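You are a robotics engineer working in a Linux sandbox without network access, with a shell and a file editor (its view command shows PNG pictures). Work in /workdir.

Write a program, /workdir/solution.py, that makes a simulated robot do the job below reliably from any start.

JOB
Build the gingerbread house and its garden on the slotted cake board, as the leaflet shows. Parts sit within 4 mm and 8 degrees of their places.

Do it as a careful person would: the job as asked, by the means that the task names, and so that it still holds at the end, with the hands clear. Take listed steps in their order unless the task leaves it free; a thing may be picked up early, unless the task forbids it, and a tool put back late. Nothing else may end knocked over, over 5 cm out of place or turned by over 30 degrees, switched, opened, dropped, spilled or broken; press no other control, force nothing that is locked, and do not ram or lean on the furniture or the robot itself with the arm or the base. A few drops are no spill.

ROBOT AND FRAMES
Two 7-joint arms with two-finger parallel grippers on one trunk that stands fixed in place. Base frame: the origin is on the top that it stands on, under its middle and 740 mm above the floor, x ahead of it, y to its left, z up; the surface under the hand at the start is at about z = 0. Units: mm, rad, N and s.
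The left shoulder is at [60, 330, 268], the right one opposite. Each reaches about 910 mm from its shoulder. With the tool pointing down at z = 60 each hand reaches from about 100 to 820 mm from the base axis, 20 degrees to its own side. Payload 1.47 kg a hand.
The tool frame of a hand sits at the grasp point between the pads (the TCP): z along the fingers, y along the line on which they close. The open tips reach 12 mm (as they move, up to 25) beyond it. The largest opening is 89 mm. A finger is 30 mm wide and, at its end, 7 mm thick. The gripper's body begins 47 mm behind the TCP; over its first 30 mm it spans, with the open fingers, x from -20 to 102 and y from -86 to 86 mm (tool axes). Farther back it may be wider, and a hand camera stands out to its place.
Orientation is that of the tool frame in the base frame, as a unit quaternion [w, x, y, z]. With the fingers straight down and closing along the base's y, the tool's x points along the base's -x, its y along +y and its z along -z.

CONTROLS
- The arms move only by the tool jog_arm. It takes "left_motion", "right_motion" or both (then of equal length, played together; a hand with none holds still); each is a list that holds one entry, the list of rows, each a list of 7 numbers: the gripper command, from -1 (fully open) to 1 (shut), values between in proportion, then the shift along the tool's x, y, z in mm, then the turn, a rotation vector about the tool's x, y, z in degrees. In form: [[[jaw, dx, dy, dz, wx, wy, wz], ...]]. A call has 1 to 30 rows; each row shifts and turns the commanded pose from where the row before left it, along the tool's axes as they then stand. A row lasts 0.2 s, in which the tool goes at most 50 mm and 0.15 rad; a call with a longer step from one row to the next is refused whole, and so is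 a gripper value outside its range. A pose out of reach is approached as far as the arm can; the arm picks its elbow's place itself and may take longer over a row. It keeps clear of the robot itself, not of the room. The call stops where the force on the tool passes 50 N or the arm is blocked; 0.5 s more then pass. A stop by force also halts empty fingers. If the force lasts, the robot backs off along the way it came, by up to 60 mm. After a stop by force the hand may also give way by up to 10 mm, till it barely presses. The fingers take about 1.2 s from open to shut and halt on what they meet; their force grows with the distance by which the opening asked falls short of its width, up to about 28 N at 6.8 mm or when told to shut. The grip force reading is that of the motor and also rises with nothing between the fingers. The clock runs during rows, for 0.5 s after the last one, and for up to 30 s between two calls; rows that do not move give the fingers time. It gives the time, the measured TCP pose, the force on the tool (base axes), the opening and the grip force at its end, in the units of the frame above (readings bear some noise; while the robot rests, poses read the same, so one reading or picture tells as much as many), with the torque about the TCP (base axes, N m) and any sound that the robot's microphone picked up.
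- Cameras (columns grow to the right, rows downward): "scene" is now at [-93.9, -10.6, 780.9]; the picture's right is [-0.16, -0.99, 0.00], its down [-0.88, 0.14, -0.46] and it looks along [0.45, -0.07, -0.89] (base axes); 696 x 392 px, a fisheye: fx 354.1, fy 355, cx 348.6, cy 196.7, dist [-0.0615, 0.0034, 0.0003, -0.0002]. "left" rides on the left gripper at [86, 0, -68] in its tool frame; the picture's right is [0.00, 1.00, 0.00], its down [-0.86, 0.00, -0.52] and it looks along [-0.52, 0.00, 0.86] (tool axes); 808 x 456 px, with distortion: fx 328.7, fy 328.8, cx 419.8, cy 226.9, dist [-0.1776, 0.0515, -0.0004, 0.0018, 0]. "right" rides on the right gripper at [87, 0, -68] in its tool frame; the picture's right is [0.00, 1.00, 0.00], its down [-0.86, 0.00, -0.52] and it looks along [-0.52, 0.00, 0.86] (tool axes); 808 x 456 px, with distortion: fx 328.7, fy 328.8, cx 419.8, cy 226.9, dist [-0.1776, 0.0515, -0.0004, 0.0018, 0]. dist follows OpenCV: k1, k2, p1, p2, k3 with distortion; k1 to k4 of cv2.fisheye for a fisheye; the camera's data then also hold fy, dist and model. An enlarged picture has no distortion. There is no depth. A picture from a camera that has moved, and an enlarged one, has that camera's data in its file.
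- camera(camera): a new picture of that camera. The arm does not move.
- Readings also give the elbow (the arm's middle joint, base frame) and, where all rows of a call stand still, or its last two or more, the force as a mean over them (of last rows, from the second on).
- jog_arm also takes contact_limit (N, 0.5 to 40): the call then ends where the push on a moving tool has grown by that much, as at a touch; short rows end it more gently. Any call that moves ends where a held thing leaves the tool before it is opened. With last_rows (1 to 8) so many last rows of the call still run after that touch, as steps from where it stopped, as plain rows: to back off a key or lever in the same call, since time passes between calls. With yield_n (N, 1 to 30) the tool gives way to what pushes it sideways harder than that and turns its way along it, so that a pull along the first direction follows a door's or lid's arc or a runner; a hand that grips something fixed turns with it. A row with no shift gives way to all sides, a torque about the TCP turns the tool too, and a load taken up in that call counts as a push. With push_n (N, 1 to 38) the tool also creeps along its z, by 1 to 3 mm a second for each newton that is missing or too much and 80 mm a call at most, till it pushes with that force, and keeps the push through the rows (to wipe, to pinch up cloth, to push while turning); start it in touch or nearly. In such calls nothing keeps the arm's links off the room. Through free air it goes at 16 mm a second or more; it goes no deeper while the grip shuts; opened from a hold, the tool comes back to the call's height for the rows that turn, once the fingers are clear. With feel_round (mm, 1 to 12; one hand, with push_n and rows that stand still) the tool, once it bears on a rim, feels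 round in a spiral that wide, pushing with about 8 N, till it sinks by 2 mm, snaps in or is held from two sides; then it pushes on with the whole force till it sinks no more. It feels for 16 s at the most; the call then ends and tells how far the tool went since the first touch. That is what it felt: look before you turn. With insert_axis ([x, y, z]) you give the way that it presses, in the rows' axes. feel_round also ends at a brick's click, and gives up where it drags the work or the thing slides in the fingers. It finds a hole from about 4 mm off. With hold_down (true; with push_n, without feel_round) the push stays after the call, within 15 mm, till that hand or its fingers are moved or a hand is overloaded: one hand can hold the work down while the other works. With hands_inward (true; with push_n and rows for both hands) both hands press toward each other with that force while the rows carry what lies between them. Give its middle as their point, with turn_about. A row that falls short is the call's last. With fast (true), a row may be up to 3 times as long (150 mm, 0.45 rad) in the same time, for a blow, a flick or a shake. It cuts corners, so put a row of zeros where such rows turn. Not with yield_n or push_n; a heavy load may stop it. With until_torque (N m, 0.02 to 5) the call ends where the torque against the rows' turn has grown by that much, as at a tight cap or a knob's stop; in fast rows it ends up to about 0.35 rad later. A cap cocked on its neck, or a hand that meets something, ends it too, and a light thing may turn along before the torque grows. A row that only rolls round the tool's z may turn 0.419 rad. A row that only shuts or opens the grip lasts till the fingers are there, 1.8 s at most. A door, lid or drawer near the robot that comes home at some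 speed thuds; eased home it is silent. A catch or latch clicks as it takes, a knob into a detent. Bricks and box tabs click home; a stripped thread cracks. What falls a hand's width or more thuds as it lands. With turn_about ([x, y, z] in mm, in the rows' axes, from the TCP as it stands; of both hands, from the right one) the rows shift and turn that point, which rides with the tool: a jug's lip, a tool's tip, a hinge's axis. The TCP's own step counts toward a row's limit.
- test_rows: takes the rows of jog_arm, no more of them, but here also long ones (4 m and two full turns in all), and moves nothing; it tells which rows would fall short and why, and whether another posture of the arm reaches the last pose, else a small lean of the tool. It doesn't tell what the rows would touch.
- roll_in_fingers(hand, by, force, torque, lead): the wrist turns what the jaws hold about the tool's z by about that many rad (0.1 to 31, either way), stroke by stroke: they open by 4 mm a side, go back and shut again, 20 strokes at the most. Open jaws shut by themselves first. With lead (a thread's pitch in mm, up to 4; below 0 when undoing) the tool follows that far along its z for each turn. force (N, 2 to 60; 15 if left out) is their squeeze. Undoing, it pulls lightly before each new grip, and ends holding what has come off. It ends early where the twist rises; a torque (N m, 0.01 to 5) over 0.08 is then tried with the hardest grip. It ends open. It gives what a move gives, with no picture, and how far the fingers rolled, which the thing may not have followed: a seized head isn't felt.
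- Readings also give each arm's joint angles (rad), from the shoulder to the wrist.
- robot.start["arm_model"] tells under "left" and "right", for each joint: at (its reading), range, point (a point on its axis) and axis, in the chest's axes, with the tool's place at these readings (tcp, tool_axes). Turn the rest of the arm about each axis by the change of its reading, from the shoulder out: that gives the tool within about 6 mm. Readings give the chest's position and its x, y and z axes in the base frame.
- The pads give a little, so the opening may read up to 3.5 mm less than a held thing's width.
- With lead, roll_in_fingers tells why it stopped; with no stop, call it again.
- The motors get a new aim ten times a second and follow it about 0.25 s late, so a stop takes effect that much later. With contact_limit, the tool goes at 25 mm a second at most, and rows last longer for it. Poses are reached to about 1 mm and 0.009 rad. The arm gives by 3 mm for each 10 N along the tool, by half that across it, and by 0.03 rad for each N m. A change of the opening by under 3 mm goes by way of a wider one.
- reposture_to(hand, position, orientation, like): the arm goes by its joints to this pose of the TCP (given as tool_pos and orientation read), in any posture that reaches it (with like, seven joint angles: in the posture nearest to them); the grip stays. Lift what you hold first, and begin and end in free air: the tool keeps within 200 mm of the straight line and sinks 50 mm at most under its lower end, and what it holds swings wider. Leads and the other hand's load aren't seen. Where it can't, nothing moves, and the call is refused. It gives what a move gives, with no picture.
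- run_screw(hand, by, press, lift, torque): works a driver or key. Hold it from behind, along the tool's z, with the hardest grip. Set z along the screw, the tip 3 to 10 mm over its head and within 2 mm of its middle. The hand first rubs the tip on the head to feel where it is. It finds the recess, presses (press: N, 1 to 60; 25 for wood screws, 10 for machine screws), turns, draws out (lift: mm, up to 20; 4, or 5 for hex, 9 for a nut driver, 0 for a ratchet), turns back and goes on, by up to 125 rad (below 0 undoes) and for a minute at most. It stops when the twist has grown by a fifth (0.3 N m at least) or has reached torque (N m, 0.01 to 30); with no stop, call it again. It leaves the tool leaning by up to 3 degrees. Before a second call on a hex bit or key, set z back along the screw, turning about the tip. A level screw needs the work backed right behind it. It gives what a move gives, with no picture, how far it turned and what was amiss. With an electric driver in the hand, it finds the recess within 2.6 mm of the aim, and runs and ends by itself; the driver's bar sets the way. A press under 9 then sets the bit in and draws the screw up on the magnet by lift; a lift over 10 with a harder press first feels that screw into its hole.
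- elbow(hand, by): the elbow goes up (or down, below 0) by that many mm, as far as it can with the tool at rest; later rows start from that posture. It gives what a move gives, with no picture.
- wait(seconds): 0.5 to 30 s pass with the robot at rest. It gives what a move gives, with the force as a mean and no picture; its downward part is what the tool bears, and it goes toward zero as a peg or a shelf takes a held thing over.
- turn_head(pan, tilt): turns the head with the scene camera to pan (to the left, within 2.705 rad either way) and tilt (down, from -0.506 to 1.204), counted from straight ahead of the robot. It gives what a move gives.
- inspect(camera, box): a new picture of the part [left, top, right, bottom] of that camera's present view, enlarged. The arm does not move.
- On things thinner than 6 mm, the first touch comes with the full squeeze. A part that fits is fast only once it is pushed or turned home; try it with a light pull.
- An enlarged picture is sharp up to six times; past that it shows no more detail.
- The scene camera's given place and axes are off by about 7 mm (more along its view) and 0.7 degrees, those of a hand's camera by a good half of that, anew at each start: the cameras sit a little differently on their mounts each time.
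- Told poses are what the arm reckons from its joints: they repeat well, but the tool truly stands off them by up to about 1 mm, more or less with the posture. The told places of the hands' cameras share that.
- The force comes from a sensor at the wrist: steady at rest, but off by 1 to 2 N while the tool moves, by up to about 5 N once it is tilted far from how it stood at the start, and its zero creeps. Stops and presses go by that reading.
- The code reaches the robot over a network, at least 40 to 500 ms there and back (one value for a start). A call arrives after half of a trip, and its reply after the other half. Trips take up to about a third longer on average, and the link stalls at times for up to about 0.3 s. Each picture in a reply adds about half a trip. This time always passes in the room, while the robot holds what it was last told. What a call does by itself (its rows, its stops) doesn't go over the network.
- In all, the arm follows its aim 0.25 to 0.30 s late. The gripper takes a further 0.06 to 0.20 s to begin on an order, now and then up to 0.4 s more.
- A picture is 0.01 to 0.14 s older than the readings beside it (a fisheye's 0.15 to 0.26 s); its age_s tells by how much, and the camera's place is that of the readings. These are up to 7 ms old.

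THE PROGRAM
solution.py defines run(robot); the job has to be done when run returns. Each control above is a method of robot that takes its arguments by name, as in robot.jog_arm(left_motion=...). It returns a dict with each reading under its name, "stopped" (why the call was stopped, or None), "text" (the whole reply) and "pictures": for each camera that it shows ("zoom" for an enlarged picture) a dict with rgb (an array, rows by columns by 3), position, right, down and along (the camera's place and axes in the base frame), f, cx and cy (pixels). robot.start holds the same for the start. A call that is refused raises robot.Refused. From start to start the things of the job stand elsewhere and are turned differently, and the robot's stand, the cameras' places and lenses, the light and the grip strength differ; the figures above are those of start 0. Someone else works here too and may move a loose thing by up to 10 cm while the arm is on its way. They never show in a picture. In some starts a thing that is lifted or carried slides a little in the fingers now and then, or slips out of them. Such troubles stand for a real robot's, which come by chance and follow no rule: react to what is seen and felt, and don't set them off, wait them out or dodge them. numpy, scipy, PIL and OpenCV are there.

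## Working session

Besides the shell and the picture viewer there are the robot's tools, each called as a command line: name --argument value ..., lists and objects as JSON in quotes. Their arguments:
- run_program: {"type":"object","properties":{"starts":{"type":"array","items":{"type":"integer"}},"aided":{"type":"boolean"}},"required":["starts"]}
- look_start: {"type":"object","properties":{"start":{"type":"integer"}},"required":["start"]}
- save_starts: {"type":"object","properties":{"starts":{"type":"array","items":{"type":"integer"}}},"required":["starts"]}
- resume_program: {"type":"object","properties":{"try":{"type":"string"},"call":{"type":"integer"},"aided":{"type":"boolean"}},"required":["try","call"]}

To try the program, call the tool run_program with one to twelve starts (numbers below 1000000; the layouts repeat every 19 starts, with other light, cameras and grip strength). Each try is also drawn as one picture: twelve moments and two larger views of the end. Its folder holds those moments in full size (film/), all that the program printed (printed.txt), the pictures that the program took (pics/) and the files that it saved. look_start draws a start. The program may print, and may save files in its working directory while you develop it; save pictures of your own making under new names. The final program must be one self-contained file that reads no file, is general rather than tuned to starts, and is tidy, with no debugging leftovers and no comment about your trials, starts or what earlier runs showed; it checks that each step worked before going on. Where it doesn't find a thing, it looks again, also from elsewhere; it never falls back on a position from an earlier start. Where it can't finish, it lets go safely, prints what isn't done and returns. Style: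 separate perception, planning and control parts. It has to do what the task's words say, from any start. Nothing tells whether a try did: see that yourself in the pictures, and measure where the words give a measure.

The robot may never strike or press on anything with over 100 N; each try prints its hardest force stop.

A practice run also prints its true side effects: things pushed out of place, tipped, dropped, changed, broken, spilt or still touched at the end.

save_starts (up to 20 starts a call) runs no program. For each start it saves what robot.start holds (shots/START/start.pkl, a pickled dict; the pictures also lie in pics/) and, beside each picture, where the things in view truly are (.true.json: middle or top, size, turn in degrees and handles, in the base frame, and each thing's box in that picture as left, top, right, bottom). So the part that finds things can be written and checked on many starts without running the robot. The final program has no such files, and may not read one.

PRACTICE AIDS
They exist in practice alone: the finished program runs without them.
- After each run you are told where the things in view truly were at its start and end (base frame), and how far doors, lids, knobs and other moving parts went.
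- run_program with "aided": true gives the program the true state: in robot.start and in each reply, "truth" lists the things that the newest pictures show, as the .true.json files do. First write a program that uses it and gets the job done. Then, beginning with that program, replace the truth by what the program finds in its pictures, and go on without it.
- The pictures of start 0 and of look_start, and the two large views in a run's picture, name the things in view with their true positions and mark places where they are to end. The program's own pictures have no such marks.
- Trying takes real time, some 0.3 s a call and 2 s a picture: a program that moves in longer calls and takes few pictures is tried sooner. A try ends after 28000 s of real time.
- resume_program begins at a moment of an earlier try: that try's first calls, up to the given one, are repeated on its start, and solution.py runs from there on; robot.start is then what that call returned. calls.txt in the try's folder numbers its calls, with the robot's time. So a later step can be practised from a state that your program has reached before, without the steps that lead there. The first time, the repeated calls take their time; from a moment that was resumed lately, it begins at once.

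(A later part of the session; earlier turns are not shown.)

```bash
cd /workdir && cat src/f_control.py src/g_build.py src/z_dev.py
```

```text
# ============================================================================
# Control: the two arms
# ============================================================================

FULL_OPENING = 88.9


class Arm:
    """One arm. It keeps the pose that it was last told (aim) and the newest readings."""

    def __init__(self, robot, side, readings):
        self.robot, self.side, self.readings = robot, side, readings
        self.aim, self.asked = self.tool, FULL_OPENING

    @property
    def tool(self):
        w, x, y, z = self.readings[self.side + "_orientation"]
        return pose(self.readings[self.side + "_tool_pos"], Rotation.from_quat([x, y, z, w]).as_rotvec(degrees=True))

    @property
    def opening(self):
        return self.readings[self.side + "_width"]

    @property
    def force(self):
        return np.array(self.readings[self.side + "_contact_force"], float)

    @property
    def squeeze(self):
        return self.readings[self.side + "_grip_force"]

    @property
    def holds(self):
        """Whether something keeps the fingers from closing as asked."""
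        return self.squeeze > 0.8 or self.opening > self.asked + 0.65

    def path(self, goals, step=45.0, swing=8.0):
        return [T for start, goal in zip([self.aim] + goals, goals) if max(apart(start, goal)) > 0.01
                for T in tool_path(start, goal, self.side, step, swing)]

    def follow(self, path, **options):
        """Goes through the poses, one a row. Gives the reason if it was stopped."""
        jaw = float(np.clip(1 - 2 * self.asked / FULL_OPENING, -1, 1))
        rows = [[jaw] + twist_of(inverse(a) @ b).tolist() for a, b in zip([self.aim] + path, path)]
        for first in range(0, len(rows), 30):
            self.readings.update(self.robot.jog_arm(**{self.side + "_motion": [rows[first:first + 30]]}, **options))
            if self.readings["stopped"]:
                self.aim = self.tool
                return self.readings["stopped"]
            self.aim = path[:first + 30][-1]
        # The arm's own aim drifts from the sum of the rows; the readings show by how much.
        self.miss = self.tool[:3, 3] - self.aim[:3, 3]
        if np.linalg.norm(self.force) < 3:
            self.aim = moved(self.aim, 0.3 * self.miss)
        return None

    def move(self, *goals, step=45.0, swing=8.0, **options):
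        return self.follow(self.path(list(goals), step, swing), **options)

    def unwind(self):
        """Rolls the hand a little toward the middle of the wrist's range."""
        roll = SIGNS[self.side] * np.clip(np.degrees(self.readings[self.side + "_joint angles"][6]), -44, 44)
        self.follow([self.aim @ flat(yaw=roll * k / 2) for k in (1, 2)])

    def lift_elbow(self):
        """The elbow creeps sideways and down as the arm works."""
        if abs(self.readings[self.side + "_joint angles"][2]) > 0.4:
            before = self.readings[self.side + "_joint angles"], self.readings[self.side + "_elbow"], self.tool  # DEV
            self.readings.update(self.robot.elbow(hand=self.side, by=150))
            note("elbow", before[:2], self.readings[self.side + "_joint angles"], self.readings[self.side + "_elbow"], apart(before[2], self.tool), self.readings["stopped"])  # DEV

    def open_to(self, width):
        self.asked = width
        self.follow([self.aim])

    def close_to(self, width):
        self.open_to(width)
        self.readings.update(self.robot.wait(seconds=0.5))


# ============================================================================
# Control: the work, step by step
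# ============================================================================

TOUCH = 3.0


class Trouble(Exception):
    """A step went wrong."""


class Builder:
    def __init__(self, robot):
        readings = dict(robot.start)
        self.robot = robot
        self.arms = {side: Arm(robot, side, readings) for side in SIGNS}
        self.eyes = Eyes(robot, self.arms)
        self.scene = Scene()

    def other(self, arm):
        return self.arms["left" if arm.side == "right" else "right"]

    def travel(self, arm, goal, load=None):
        stopped = arm.move(*route(self.scene, arm.aim, goal, arm.side, max(arm.asked, 20), load))
        note("travel", arm.side, goal[:3, 3], lean_and_yaw(goal, arm.side)[1], "miss", arm.miss, apart(arm.tool, goal)[1],  # DEV
             "stretch", stretch(goal, arm.side), "elbow", arm.readings[arm.side + "_elbow"], stopped)  # DEV
        if stopped or apart(arm.tool, goal)[0] > 6:
            raise Trouble(f"the {arm.side} arm did not get through: {stopped}")

    def watch(self, arm, target, distance=420):
        """Brings an idle arm to its side of the board, with its camera on a target."""
        goal = viewpoint(target, distance, 270 * SIGNS[arm.side], 45)
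        arm.asked = FULL_OPENING
        if apart(arm.aim, goal)[0] > 40:
            self.travel(arm, goal)

    def make_room(self, arm, part, seat):
        """Has the other arm watch a seat from beyond all the places that this one has to pass."""
        farthest = min((T[1, 3] for T in (arm.aim, part.pose, seat)), key=lambda y: y * SIGNS[arm.side])
        self.watch(self.other(arm), (seat[0, 3], farthest, 50), 560 if part.name == "roof panel" else 420)

    def survey(self):
        """Finds the board, the leaflet, the trays and the gumdrops, and calibrates the cameras."""
        scene, eyes = self.scene, self.eyes
        eyes.face((420, 40, 0))
        head = eyes.look("scene")
        scene.board.pose = find_board(head)
        centre = scene.board.pose[:3, 3]
        scene.leaflet = Body(leaflet_shape(), find_leaflet(head, centre - (270, 0, 0)))
        views, overviews = [], {}
        for side, arm in self.arms.items():
            arm.unwind()
            self.travel(arm, viewpoint(centre + (20, 220 * SIGNS[side], 0), 430, 180 * SIGNS[side], 78))
            overviews[side] = eyes.look(side)
            views += [overviews[side], eyes.zoom(side, centre, 420)]
        views += [eyes.zoom("scene", centre, 480)]
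        wide = eyes.zoom("scene", centre + (-60, 250, 0), 1000)
        for side, arm in self.arms.items():
            self.watch(self.other(arm), centre)
            self.travel(arm, viewpoint(centre + (10, 0, 0), 260, 95 * SIGNS[side], 62))
            views += [eyes.look(side), eyes.zoom(self.other(arm).side, centre, 420)]
        if not eyes.calibrate(views, scene):
            raise Trouble("the board was not found")
        for view in (head, wide):
            view.pose = view.told @ eyes.mounts["scene"]
            view.balance(eyes.casts["scene"])
        scene.leaflet.pose = find_leaflet(head, centre - (270, 0, 0))
        note("leaflet", scene.leaflet.pose[:2, 3], yaw_of(scene.leaflet.pose))  # DEV
        for side in SIGNS:
            if not scene.add_tray(side, [overviews[side], wide]):
                raise Trouble(f"the {side} tray was not found")
        for kind in GUMDROPS:
            scene.add_gumdrop(kind, [*overviews.values(), wide])
        checkpoint(self, "survey", [*overviews.values(), wide, head] + views)  # DEV

    def seat_of(self, step):
        seat = self.scene.board.pose @ step.seat
        if step.kind == "tree top":
            foot = min((part for part in self.scene.parts if part.name == "tree foot"),
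                       key=lambda part: apart(part.pose, seat)[0])
            seat = foot.pose @ flat(0, 0, 12, 90)
        return seat

    def approach(self, part, step):
        """Brings a hand over the part and looks at it from there."""
        seat = self.seat_of(step)
        plan = plan_step(self.scene, part, step, seat)
        if plan is None:
            raise Trouble("out of reach")
        note("plan", plan.side, "grip", twist_of(plan.grip @ POINTING_DOWN), "open", plan.opening, "cost", plan.cost)  # DEV
        arm = self.arms[plan.side]
        part.pose = part.pose @ plan.pick_turn
        self.make_room(arm, part, seat)
        arm.asked = plan.opening
        self.travel(arm, raised(part.pose @ plan.grip, part.high[2] - HOLDS[step.kind].height + 35))
        arm.lift_elbow()
        self.make_room(arm, part, seat)
        spread = (3, 3, 0.3, 0.1, 0.1, 0.1) if step.kind in GUMDROPS else (2, 2, 0.3, 1, 0.3, 2)
        before, views = part.pose, [self.eyes.look(arm.side)]  # DEV
        quality = self.scene.refit(part, views, spread)
        report(self, "pre", part, before, views)  # DEV
        if quality < 0.3:
            raise Trouble("it is not where it was")
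        return plan

    def pick(self, arm, part, plan):
        """Takes the part. Gives its pose on the tool."""
        hold = HOLDS[part.name]
        goal = part.pose @ plan.grip
        arm.move(raised(goal, part.high[2] - hold.height + 8))
        stopped = arm.move(goal, step=5, contact_limit=TOUCH)
        note("down", stopped and "STOPPED", arm.tool[:3, 3] - goal[:3, 3], arm.force)  # DEV
        if stopped and apart(arm.tool, goal)[0] > 3:
            raise Trouble("the fingers met something")
        for extra in np.arange(8) * 0.1:
            arm.close_to(hold.width - hold.squeeze - extra)
            note("grip", arm.asked, arm.opening, arm.squeeze, arm.force)  # DEV
            if arm.squeeze > 1.5:
                break
            arm.open_to(plan.opening)
        else:
            raise Trouble("the fingers closed on nothing")
        off = (plan.grip @ inverse(arm.tool) @ part.pose)[:3, 3]
        in_hand = inverse(plan.grip) @ flat(off[0], 0, off[2])
        stopped = arm.move(raised(arm.aim, 12), step=4)
        part.pose = arm.aim @ in_hand
        if stopped or not arm.holds:
            raise Trouble("it did not come along")
        return in_hand

    def look_round(self, arm, part):
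        """Views of a part at the board, set right by the board, and the tool's pose as they have it."""
        views = [self.eyes.look(arm.side)]
        if part.name != "roof panel":
            views += [self.eyes.zoom(camera, part.middle, 340) for camera in ("scene", self.other(arm).side)]
        on_camera = inverse(views[0].pose) @ arm.tool
        fits = self.scene.register(views)
        note("fits", np.array(fits), "drift", twist_of(inverse(arm.tool) @ views[0].pose @ on_camera), "w", arm.opening, arm.squeeze)  # DEV
        return views, views[0].pose @ on_camera

    def measure(self, arm, part, in_hand):
        """Finds a held part against the board. Gives its pose on the tool as the arm tells that."""
        part.pose = arm.tool @ in_hand
        views, tool = self.look_round(arm, part)
        part.pose = tool @ in_hand
        before = part.pose  # DEV
        spread = (3, 0.8, 0.4 if part.name in GUMDROPS else 3, 0.6, 5, 5 if part.name == "roof panel" else 0.6)
        quality = self.scene.refit(part, views, spread, (6, 3, 1.5, 1.2), tool @ flat(z=12))
        report(self, "held", part, before, views)  # DEV
        if quality < 0.3:
            raise Trouble("it was not seen in the hand")
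        return inverse(arm.tool) @ part.pose

    def seat(self, arm, part, step, plan, in_hand):
        """Carries a held part to its seat and lowers it in."""
        on_board = inverse(self.scene.board.pose) @ plan.seat
        self.travel(arm, way_in(step, plan.seat)[0] @ inverse(in_hand), part)
        for _ in range(3):
            in_hand = self.measure(arm, part, in_hand)
            way = [T @ inverse(in_hand) for T in way_in(step, self.scene.board.pose @ on_board)]
            stopped = arm.follow(arm.path(way[:1], 4, 3) + way[1:], contact_limit=TOUCH)
            note("lower", stopped and "STOPPED", arm.tool[:3, 3] - way[-1][:3, 3], arm.force, "w", arm.opening)  # DEV
            if arm.tool[2, 3] - way[-1][2, 3] < 2.5:
                self.measure(arm, part, in_hand)
                seat = self.scene.board.pose @ on_board
                if (part.box()[:, 2] - part.at(seat).box()[:, 2]).max() < 5:
                    return seat
            arm.follow([T for T in way[::-1] if T[2, 3] > arm.aim[2, 3] - 0.1][::2] + way[:1])
        raise Trouble("it does not go into its seat")

    def release(self, arm, part, seat):
        hold = HOLDS[part.name]
        arm.open_to(hold.width + RELEASE_GAP)
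        part.pose = seat
        clear = moved(arm.aim, seat[:3, 2] * (part.high[2] - hold.height + 5))
        arm.follow(arm.path([clear], 10) + [raised(clear, 30)])

    def check(self, arm, part, step):
        """Whether a part is seen at its seat."""
        views, _ = self.look_round(arm, part)
        seat = part.pose
        spread = (2, 2, 1.5, 12, 12, 0.1) if step.kind in GUMDROPS else (2, 2, 2, 3, 3, 3)
        quality = self.scene.refit(part, views, spread, (4, 2, 1.2, 1.2), seat @ flat(z=10))
        report(self, "placed", part, seat, views)  # DEV
        return quality > 0.3 and np.linalg.norm(part.middle - part.at(seat).middle) < 3.5 and apart(part.pose, seat)[1] < 6

    def build(self, step):
        waiting = [part for part in self.scene.parts if part.name == step.kind and part.step is None]
        if not waiting:
            raise Trouble("not found")
        part = min(waiting, key=lambda part: apart(part.pose, self.seat_of(step))[0])
        plan = self.approach(part, step)
        arm = self.arms[plan.side]
        in_hand = self.pick(arm, part, plan)
        self.release(arm, part, self.seat(arm, part, step, plan, in_hand))
        part.step = step
        if not self.check(arm, part, step):
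            note("NOT IN PLACE", step.kind, loud=True)  # DEV


def run(robot):
    builder = Builder(robot)
    builder.survey()
    for step in STEPS:
        note("=====", step.kind, builder.arms["left"].readings["time"])  # DEV
        try:
            builder.build(step)
        except Trouble as trouble:
            note("TROUBLE", step.kind, trouble, loud=True)  # DEV
            checkpoint(builder, "trouble%d" % STEPS_DONE(builder), [builder.eyes.look(c) for c in ("left", "right", "scene")])  # DEV
            for arm in builder.arms.values():
                if arm.holds:
                    return
                arm.move(raised(arm.aim, 60))
    for arm in sorted(builder.arms.values(), key=lambda arm: arm.aim[2, 3]):
        builder.watch(arm, builder.scene.board.middle, 520)


# ---- development only ----
import pickle, time as _time, traceback, os, glob, json
np.set_printoptions(precision=2, suppress=True, linewidth=250)
LOG = []
TAPE = None
REPLAY = None


def note(*a, loud=False):
    s = " ".join(f"{x:.2f}" if isinstance(x, (float, np.floating)) else str(x) for x in a)
    LOG.append(s)
    if loud or REPLAY is True: print(s)


def STEPS_DONE(b): return sum(p.step is not None for p in b.scene.parts)


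def slim(v):
    return dict(number=v.number, camera=v.camera, pose=v.pose.copy(), hands=[(round(2 * h.solids[1].vertices[0, 1]), h.pose) for h in v.hands])


SNAPS = []


def checkpoint(b, tag, views):
    sc = b.scene
    SNAPS.append(dict(tag=tag, line=len(LOG), calls=len(TAPE.tape), board=sc.board.pose.copy(), leaflet=sc.leaflet.pose.copy(), trays={k: t.pose.copy() for k, t in sc.trays.items()},
                      parts=[(p.name, p.pose.copy()) for p in sc.parts], views=[slim(v) for v in views], casts=dict(b.eyes.casts)))


def report(b, tag, part, before, views):
    t = ""
    same = [x for x in TAPE.truth.values() for x in x if x["name"].endswith(part.name)]
    if same:
        x = min(same, key=lambda x: np.linalg.norm(np.array(x["centre"]) - part.middle))
        t = f"truth-est {np.round(np.array(x['centre']) - part.middle, 1)} yaw {wrap(x['yaw'] - yaw_of(part.pose), 90):.1f} tilt {x['tilt']}"
    note(f"{tag}#{len(SNAPS)}", twist_of(inverse(before) @ part.pose), "agree", [(round(float(agreement([e])), 2), e.expected) for e in b.scene.last], t)
    checkpoint(b, tag + " " + part.name, views)


class Tape:
    def __init__(s, robot, old=None, upto=0):
        s.robot, s.tape, s.shots, s.truth, s.old, s.upto = robot, [], 0, {}, old, upto
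        if old:
            s.oldtape = pickle.load(open(old + "/tape.pkl", "rb"))["tape"]
            s.files = [f for f in sorted(glob.glob(old + "/pics/*.png"), key=lambda f: int(os.path.basename(f).split("_")[0])) if "/000_" not in f]
            s.start = s.load(s.oldtape[0][2], lambda c: old + f"/pics/000_{c}.png")
            s.Refused = getattr(robot, "Refused", ValueError)
        else:
            s.start, s.Refused = robot.start, robot.Refused
        s.keep("start", {}, s.start)

    def load(s, r, file):
        return dict(r, pictures={c: dict(p, rgb=cv2.imread(file(c))[:, :, ::-1].copy()) for c, p in r.get("pictures", {}).items()})

    def keep(s, name, kw, r):
        s.tape.append((name, kw, dict({k: v for k, v in r.items() if k != "pictures"}, pictures={c: {k: v for k, v in p.items() if k != "rgb"} for c, p in r.get("pictures", {}).items()})))
        if r.get("pictures") and r.get("truth") is not None:
            s.truth = {k: v for k, v in s.truth.items() if k > len(s.tape) - 3}
            s.truth[len(s.tape)] = r["truth"]
        for l in r.get("text", "").split("\n"):
            if "heard" in l: note("HEARD", l, "call", len(s.tape) - 1)

    def __getattr__(s, name):
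        def call(**kw):
            if s.old and len(s.tape) <= s.upto:
                if len(s.tape) >= len(s.oldtape): raise SystemExit("tape ended")
                n, _, r = s.oldtape[len(s.tape)]
                if n != name: raise SystemExit(f"tape differs at {len(s.tape)}: {n} vs {name}")
                r = s.load(r, lambda c: s.files[s.shots])
            else:
                r = getattr(s.robot, name)(**kw)
            s.shots += len(r.get("pictures", {}))
            s.keep(name, kw, r)
            return r
        return call


_run = run


def run(robot, old=None, upto=0):
    global TAPE
    TAPE = Tape(robot, old or RESUME[0], upto or RESUME[1])
    t = _time.process_time()
    try:
        _run(TAPE)
    except Exception:
        note(traceback.format_exc()[-900:], loud=True)
    finally:
        note("cpu", _time.process_time() - t, "calls", len(TAPE.tape), "shots", TAPE.shots)
        if robot is not None:
            open("log.txt", "w").write("\n".join(LOG) + "\n")
            pickle.dump(dict(tape=TAPE.tape, snaps=SNAPS), open("tape.pkl", "wb"))


RESUME = (None, 0)
```

```bash
cd /workdir && cat src/d_find.py src/b_kit.py
```

```text
# ============================================================================
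# Perception: finding things
# ============================================================================

MAP_STEP = 3.0
ICING = np.array([229.0, 221.0, 204.0])


def level_grid(z, centre, size):
    """Points over a patch of the level z; rows run along x."""
    x, y = (c + np.arange(-s / 2, s / 2, MAP_STEP) for c, s in zip(centre, size))
    return np.stack(np.meshgrid(x, y, [z], indexing="ij"), -1)[:, :, 0]


def match_pattern(view, grid, score, pattern, radius, yaws):
    """The pose at which pattern(x, y) best fits score(colours) over a grid, and how well, up to 1."""
    pixels, n = view.project(grid), int(radius / MAP_STEP)
    field = np.pad((2 * score(view.colours(pixels)) - 1) * view.lookup(view.valid, pixels), n).astype(np.float32)
    x, y = np.meshgrid(*[np.arange(-n, n + 1) * MAP_STEP] * 2, indexing="ij")
    best = None, -1.0
    for yaw in yaws:
        c, s = np.cos(np.radians(yaw)), np.sin(np.radians(yaw))
        template = pattern(c * x + s * y, c * y - s * x).astype(np.float32)
        scores = cv2.matchTemplate(field, template, cv2.TM_CCORR) / np.abs(template).sum()
        i, j = np.unravel_index(scores.argmax(), scores.shape)
        if scores[i, j] > best[1]:
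            best = flat(*grid[i, j, :2], 0, yaw), scores[i, j]
    return best


def plate_pattern(x, y, length, width, border, weight=1.0):
    """1 on a rectangle, -weight on a border around it."""
    beyond = np.maximum(np.abs(x) - length / 2, np.abs(y) - width / 2)
    return np.where(beyond < 0, 1.0, np.where(beyond < border, -weight, 0.0))


def find_board(view):
    """The board's rough pose, or None."""
    def pattern(x, y):
        return plate_pattern(x, y, 230, 280, 15) * np.where((np.abs(x + 50) < 54) & (np.abs(y) < 60), -1, 1)

    found, score = match_pattern(view, level_grid(BOARD_TOP, (520, 0), (760, 1000)), lambda rgb: likeness(rgb, "blue"),
                                 pattern, 205, np.arange(-45, 46, 3))
    return found if score > 0.45 else None


def find_tray(view, near):
    """The rough pose of a tray near a place, or None."""
    found, score = match_pattern(view, level_grid(8, near[:2], (600, 540)),
                                 lambda rgb: np.maximum(likeness(rgb, "tray"), likeness(rgb, "brown")),
                                 lambda x, y: plate_pattern(x, y, 300, 240, 14, 3), 215, np.arange(-30, 31, 2))
    return found if score > 0.35 else None


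def find_leaflet(view, near):
    """The pose of the leaflet's stand near a place, from behind, or None."""
    found, score = match_pattern(view, level_grid(4, near[:2], (480, 900)), lambda rgb: likeness(rgb, "paper"),
                                 lambda x, y: plate_pattern(x, y, 185, 424, 20, 2) * (x < 60), 260,
                                 np.arange(-24, 25, 1.5))
    return found if score > 0.5 else None


def find_gumdrop(kind, views, scenery):
    """Where the views agree on a gumdrop's blob of colour (x, y), or None."""
    grid = level_grid(13, (460, 0), (720, 1500))
    radius = np.hypot(*np.meshgrid(*[np.arange(-9, 10) * MAP_STEP] * 2))
    disc, ring = radius < 7, np.abs(radius - 24) < 3
    blob = disc / disc.sum() - 1.5 * ring / ring.sum()
    votes, seen = np.zeros(grid.shape[:2]), np.zeros(grid.shape[:2])
    for view in views:
        taken = np.isin(Drawing(view, scenery).painted(), ("brown", "red", "paper", "black", "shell"))
        pixels = view.project(grid)
        free = view.lookup(view.valid & (cv2.dilate(taken.astype(np.uint8), np.ones((3, 3))) == 0), pixels)
        votes += np.maximum(cv2.filter2D(likeness(view.colours(pixels), GUMDROPS[kind]) * free * 1.0, -1, blob), 0)
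        seen += free
    score = votes / (1 + 0.4 * cv2.blur(seen, (5, 5)))
    best = np.unravel_index(score.argmax(), score.shape)
    note("gumdrop", kind, grid[best][:2], score[best], seen[best])  # DEV
    return grid[best][:2] if score[best] > 0.3 else None


def colour_cast(view, board):
    """A camera's gains, from the white of the board."""
    white = cv2.erode(Drawing(view, [board]).mask(paint="white").astype(np.uint8), np.ones((7, 7))) & view.valid
    gains = np.median(view.raw[white > 0], 0) / ICING if white.sum() > 50 else np.ones(3)
    return gains / gains[1]


def shift_bodies(bodies, pivot, axes=range(6)):
    """place() for fit(): moves bodies together by the chosen twist components about a pivot."""
    held = [inverse(pivot) @ body.pose for body in bodies]

    def place(x):
        twist = np.zeros(6)
        twist[list(axes)] = x
        for body, relative in zip(bodies, held):
            body.pose = pivot @ pose(twist[:3], twist[3:]) @ relative
    return place


def shift_view(view):
    """place() for fit(): moves a view's camera."""
    rest = view.pose.copy()

    def place(x):
        view.pose = rest @ pose(x[:3], x[3:])
    return place


def spreads(mm, degrees):
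    return [mm] * 3 + [degrees] * 3


class Part(Body):
    """A part of the kit. Its name is its kind; step is set once it is built in."""

    def __init__(self, kind, at):
        super().__init__(SHAPES[kind], at, kind)
        self.step = None


class Scene:
    """What is known of the things on the table."""

    def __init__(self):
        self.board = Body(board_shape())
        self.leaflet = None
        self.trays = {}
        self.parts = []

    def bodies(self, but=None):
        known = [self.board, self.leaflet, *self.trays.values(), *self.parts]
        return [body for body in known if body is not None and body is not but]

    def ground(self, xy):
        """The height of what a thing would stand on."""
        for body, top in [(self.board, BOARD_TOP)] + [(tray, TRAY_TOP) for tray in self.trays.values()]:
            if (np.abs(apply(inverse(body.pose), (*xy, 0))[:2]) < body.high[:2]).all():
                return top
        return 0.0

    def built(self):
        """The board and what is built on it."""
        return [self.board] + [part for part in self.parts if part.step]

    def register(self, views):
        """Follows the board if it has slid, then sets the views' cameras right by it. Gives how well it fits."""
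        known = self.board.pose
        place = shift_bodies(self.built(), known, (0, 1, 5))
        fit(place, (3, 3, 1), views, [self.board], self.bodies(), (5, 2.5))
        slid = apart(known, self.board.pose)
        if slid[0] < 2 and slid[1] < 0.7:
            place(np.zeros(3))
        else:  # DEV
            note("BOARD SLID", twist_of(inverse(known) @ self.board.pose))  # DEV
        return [agreement(fit(shift_view(view), spreads(0.8, 0.12), [view], [self.board], self.bodies(), (2.5, 1.2)))
                for view in views]

    def register_afresh(self, view):
        """The same for a camera that may be far off. Gives the board's edges in it, or None."""
        rough = find_board(view)
        if rough is None:
            return None
        seen = self.board.at(rough)
        fit(shift_bodies([seen], rough, (0, 1, 5)), (10, 10, 4), [view], [seen], [], (6, 3))
        view.pose = self.board.pose @ inverse(seen.pose) @ view.pose
        edges = fit(shift_view(view), spreads(4, 0.5), [view], [self.board], [], (3, 1.5, 1.2))
        return edges if agreement(edges) > 0.35 else None

    def add_tray(self, side, views):
        """Finds a tray with its parts; the first view has to show it."""
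        rough = find_tray(views[0], apply(self.board.pose, (0, 300 * SIGNS[side], 0)))
        if rough is None:
            return False
        tray = Body(tray_shape(side), rough)
        group = [tray] + [Part(kind, rough @ place_on_tray(kind, x, y)) for kind, x, y, _ in TRAY_CONTENTS[side]]
        edges = fit(shift_bodies(group, rough, (0, 1, 5)), (10, 10, 4), views, group, self.bodies(), (8, 4, 2, 1.5))
        note("tray", side, tray.pose[:2, 3], yaw_of(tray.pose), agreement(edges),  # DEV
             np.array([agreement([e for e in edges if e.body is b]) for b in group]))  # DEV
        if agreement(edges) < 0.3:
            return False
        self.trays[side] = tray
        self.parts += group[1:]
        return True

    def add_gumdrop(self, kind, views):
        self.parts = [part for part in self.parts if part.name != kind]
        xy = find_gumdrop(kind, views, self.bodies())
        if xy is not None:
            self.parts.append(Part(kind, flat(*xy, self.ground(xy))))
            self.refit(self.parts[-1], views, (5, 5, 0.1, 0.1, 0.1, 0.1), (5, 2.5))
        return xy is not None

    def refit(self, part, views, spread, reaches=(4, 2, 1.2), pivot=None):
        """Fits a part's pose, from where it is thought to be. Gives how well it fits."""
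        place = shift_bodies([part], part.pose if pivot is None else pivot)
        edges = fit(place, spread, views, [part], self.bodies(), reaches)
        self.last = edges  # DEV
        return agreement(edges)


class Eyes:
    """The three cameras, with what has been learnt of their mounts and colours."""

    def __init__(self, robot, arms):
        self.robot, self.arms = robot, arms
        self.lenses = dict(robot.start["pictures"])
        self.riding = {side: inverse(arm.tool) @ camera_pose(self.lenses[side]) for side, arm in arms.items()}
        self.mounts = {camera: np.eye(4) for camera in self.lenses}
        self.casts = {camera: np.ones(3) for camera in self.lenses}

    def view(self, picture, camera):
        view = View(picture, camera)
        view.pose = view.told @ self.mounts[camera]
        view.balance(self.casts[camera])
        view.hands = [Body(gripper_shape(round(arm.opening)), inverse(view.pose) @ arm.tool)
                      for arm in self.arms.values()]
        view.number = self.robot.shots  # DEV
        return view

    def look(self, camera):
        self.lenses[camera] = self.robot.camera(camera=camera)["pictures"][camera]
        return self.view(self.lenses[camera], camera)

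    def zoom(self, camera, centre, width):
        """An enlarged view that spans width mm around a place."""
        lens = self.lenses[camera]
        told = self.arms[camera].tool @ self.riding[camera] if camera in self.arms else camera_pose(lens)
        local = apply(inverse(told @ self.mounts[camera]), centre)
        model = cv2.fisheye if lens.get("model") == "fisheye" else cv2
        matrix = np.array([[lens["f"], 0, lens["cx"]], [0, lens["f"], lens["cy"]], [0, 0, 1]], float)
        middle = model.projectPoints(local.reshape(1, 1, 3), np.zeros(3), np.zeros(3), matrix,
                                     np.array(lens["dist"], float))[0].ravel()
        size = np.array(lens["rgb"].shape[1::-1]) - 1.0
        half = size / 2 * min(lens["f"] * width / np.linalg.norm(local) / size[0], 1)
        middle = np.clip(middle, half, size - half)
        box = [int(round(n)) for n in (*(middle - half), *(middle + half))]
        return self.view(self.robot.inspect(camera=camera, box=box)["pictures"]["zoom"], camera)

    def face(self, point):
        """Turns the head to a place."""
        way = np.asarray(point) - self.lenses["scene"]["position"]
        tilt = np.arctan2(-way[2], np.hypot(*way[:2]))
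        self.robot.turn_head(pan=float(np.arctan2(way[1], way[0])), tilt=float(min(tilt, 1.2)))

    def calibrate(self, views, scene):
        """Finds the board's pose and the cameras' mounts together. Gives whether every camera saw the board."""
        matches = [edges[0] for edges in map(scene.register_afresh, views) if edges]
        usable, cameras, rough = [edges.view for edges in matches], list(self.mounts), scene.board.pose
        if any(sum(view.camera == camera for view in usable) < (2 if camera in self.arms else 1) for camera in cameras):
            return False
        for camera in cameras:
            self.casts[camera] = np.median([colour_cast(view, scene.board)
                                            for view in usable if view.camera == camera], 0)

        def place(x):
            scene.board.pose = rough @ flat(x[0], x[1], 0, x[2])
            twists = [pose(*twist) for twist in x[3:].reshape(-1, 2, 3)]
            self.mounts.update(zip(cameras, twists))
            for view, slack in zip(usable, twists[len(cameras):]):
                view.pose = view.told @ self.mounts[view.camera] @ slack

        spread = np.concatenate([(30, 30, 6)] + [spreads(4, 0.5) if c in self.arms else spreads(8, 0.8) for c in cameras]
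                                + [spreads(0.5, 0.08)] * len(usable))
        x = adjust(place, spread, matches, np.zeros(len(spread)), 100)
        for view in views:
            view.pose = view.told @ self.mounts[view.camera]
            view.balance(self.casts[view.camera])
        edges = fit(place, spread, usable, [scene.board], [], (1.5, 1.2), x)
        note("board", scene.board.pose[:2, 3], yaw_of(scene.board.pose), np.array([agreement([e]) for e in edges]))  # DEV
        note("mounts", *[twist_of(m) for m in self.mounts.values()], *self.casts.values())  # DEV
        return agreement(edges) > 0.4


# ============================================================================
# The kit: shapes of the board, the trays and the parts, and the leaflet's places
# ============================================================================

SIGNS = {"left": 1, "right": -1}
THICKNESS = 7.0
BOARD_TOP = 12.0
TRAY_TOP = 4.3
PITCH = 40.0
NOTCH = (64.3, 53.6)
KNOB_RADIUS, KNOB_TOP = 10.0, 21.0

GABLE = [(54.7, 0), (54.8, 39.9), (70.9, 48.1), (77.5, 55.6), (71.4, 60.8), NOTCH, (3.6, 104.5)]
HALF_OUTLINES = {
    "window gable": GABLE,
    "door gable": [(9.5, 52), (15, 39.5), (15, 0)] + GABLE,
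    "side wall": [(42.4, 0), (42.4, 60.2)],
    "heart": [(10, 0), (11, 1.5), (11, 11.5), (6.4, 15.6), (15.9, 26.1), (19.5, 31.2), (19.8, 36.5), (18, 41.2),
              (13.3, 44.3), (8, 45), (3.2, 42.8), (0, 39.2)],
    "door": [(12.3, 0), (13.4, 1.5), (13.4, 39), (7.8, 47.7)],
    "tree foot": [(15, 0), (15, 12), (27, 12), (15.5, 34), (22, 34), (11, 62), (6, 62), (3.9, 58.7), (3.9, 36)],
    "tree top": [(3.9, 24), (3.9, 3.3), (5.8, 0), (27, 0), (15.5, 22), (22, 22), (10, 50), (15, 50), (1.9, 77.8)],
    "fence": [(33.7, 0), (35, 1.5), (35, 29), (28, 36.8), (21, 28.8), (14, 36.8), (7, 28.8), (0, 36.8)],
}


def cookie(half):
    """An upright part from its right half: x across, y through it, z up from its foot."""
    outline = list(half) + [(-x, z) for x, z in half[::-1] if x > 0]
    return [loft([[(x, y, z) for x, z in outline] for y in (-THICKNESS / 2, THICKNESS / 2)], "brown", rounding=0.8,
                 spacing=1.5)]


SHAPES = {kind: cookie(half) for kind, half in HALF_OUTLINES.items()}
SHAPES["roof panel"] = [block(124, 82, 0, THICKNESS, "brown", rounding=0.8),
                        lathe([(KNOB_RADIUS, THICKNESS), (KNOB_RADIUS, 18), (8, KNOB_TOP)], "red")]
SHAPES["peppermint stick"] = [lathe([(5, -60), (6, -59), (6, 59), (5, 60)], "sugar", at=pose(turn=(0, 90, 0)))]
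GUMDROPS = {paint + " gumdrop": paint for paint in ("red", "green", "yellow", "purple")}
SHAPES.update({kind: [lathe([(9, 0), (8.5, 13), (6.3, 17.5), (3.3, 19.4), (0.5, 20)], paint, spacing=1.5)]
               for kind, paint in GUMDROPS.items()})

SLOTS = {"right tree": (flat(-15, -108, BOARD_TOP, 90), 38.8), "left tree": (flat(20, 108, BOARD_TOP, 90), 38.8),
         "heart": (flat(43, -70, BOARD_TOP, 90), 30.8), "door": (flat(26, 25, BOARD_TOP, 25), 35.8),
         "right fence": (flat(96, -94, BOARD_TOP, 90), 78.8), "left fence": (flat(96, 94, BOARD_TOP, 90), 78.8)}
RINGS = {"red": flat(63, -26, BOARD_TOP), "green": flat(63, 26, BOARD_TOP),
         "yellow": flat(98, -26, BOARD_TOP), "purple": flat(98, 26, BOARD_TOP)}
HOUSE = flat(-50, 0, BOARD_TOP)


def board_shape():
    """The board; its x points from the house to the garden's gate."""
    def frame(length, width, height, at):
        loops = [rectangle(length - 2 * inset, width - 2 * inset, z)
                 for inset, z in ((0, 0), (0, height), (1.2, height), (4, height - 1.4), (4, 0))]
        return loft(loops, "white", closed=True, at=at, spacing=3)

    floor = [rectangle(85.4, 95.4, 0), rectangle(85.4, 95.4, 9.5), rectangle(82.4, 92.4, 11)]
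    ring = [circle(radius, z) for radius, z in ((12.55, 0), (12.55, 5.3), (11.5, 5.3), (9.63, 4.15), (9.63, 0))]
    return ([block(230, 280, 0, BOARD_TOP, "blue", rounding=2.5, spacing=4), frame(108.5, 118.8, 10.4, HOUSE),
             loft(floor, "white", at=HOUSE, spacing=3)]
            + [frame(length, 15.6, 9, at) for at, length in SLOTS.values()]
            + [loft(ring, "white", closed=True, at=at, spacing=9) for at in RINGS.values()])


# What each tray holds: kind, x, y and the length of the rails that it stands between.
TRAY_CONTENTS = {
    "right": [("window gable", -120, 0, 100), ("door gable", -75, 0, 100), ("side wall", -30, 56, 60),
              ("side wall", -30, -56, 60), ("roof panel", 71, 56, 0), ("roof panel", 71, -56, 0)],
    "left": [("heart", 15, 50, 32), ("door", 15, -50, 32), ("peppermint stick", 63, 0, 0),
             ("tree foot", -75, -50, 36), ("tree foot", -75, 50, 36), ("tree top", -120, -50, 52),
             ("tree top", -120, 50, 52), ("fence", -30, -54, 60), ("fence", -30, 54, 60)],
}


def tray_shape(side):
    def rounded(inset, z):
        corners = rectangle(300 - 32, 240 - 32, z)
        return [(x + (16 - inset) * np.cos(a), y + (16 - inset) * np.sin(a), z) for k, (x, y, _) in enumerate(corners)
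                for a in (k + np.linspace(0, 1, 4)) * np.pi / 2]

    solids = [loft([rounded(3, 0), rounded(0, 12), rounded(3, 12), rounded(6, TRAY_TOP)], "tray", spacing=4)]
    for kind, x, y, rail in TRAY_CONTENTS[side]:
        if rail:
            solids += [block(6, rail, TRAY_TOP, TRAY_TOP + 10, "wood", at=flat(x + dx, y)) for dx in (-7, 7)]
        elif kind == "peppermint stick":
            solids += [block(22, 8, TRAY_TOP, TRAY_TOP + 8, "wood", at=flat(x, y + dy)) for dy in (-40, 40)]
    return solids


def place_on_tray(kind, x, y):
    if kind == "roof panel":
        return flat(x, y, TRAY_TOP)
    return flat(x, y, 17 if kind == "peppermint stick" else TRAY_TOP, 90)


def leaflet_shape():
    """The leaflet on its stand; it faces along x."""
    sheet = pose((92, 0, 0), (0, -25, 0))
    return ([block(185, 424, 0, 4, "paper", spacing=10)]
            + [block(4, 424, z, z + 30, "paper", at=sheet, spacing=10) for z in range(0, 300, 30)])


def fingertip_reach(opening):
    """How far the fingertips stand beyond the TCP; the fingers swing on links."""
    return np.sqrt(53.5 ** 2 - (opening / 2 - 10) ** 2) - 28.9


@functools.lru_cache(maxsize=None)
def gripper_shape(opening):
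    """The hand, in its tool frame."""
    tip, pad = fingertip_reach(opening), opening / 2
    solids = [block(60, 100, -150, -47, "shell")]
    for side in (1, -1):
        def section(inner, outer, z, half_width=15.0):
            return [(x, side * (pad + y), z) for x, y in ((half_width, inner), (-half_width, inner),
                                                          (-half_width, outer), (half_width, outer))]
        solids += [loft([section(0, 7, tip, 13), section(0, 7, tip - 2), section(0, 7, tip - 40)], "black"),
                   loft([section(7, 12, tip - 14), section(7, 12, tip - 40)], "black"),
                   loft([section(0, 12, tip - 40), section(0, 32, tip - 60), section(10, 46, tip - 70)], "black")]
    return solids
```

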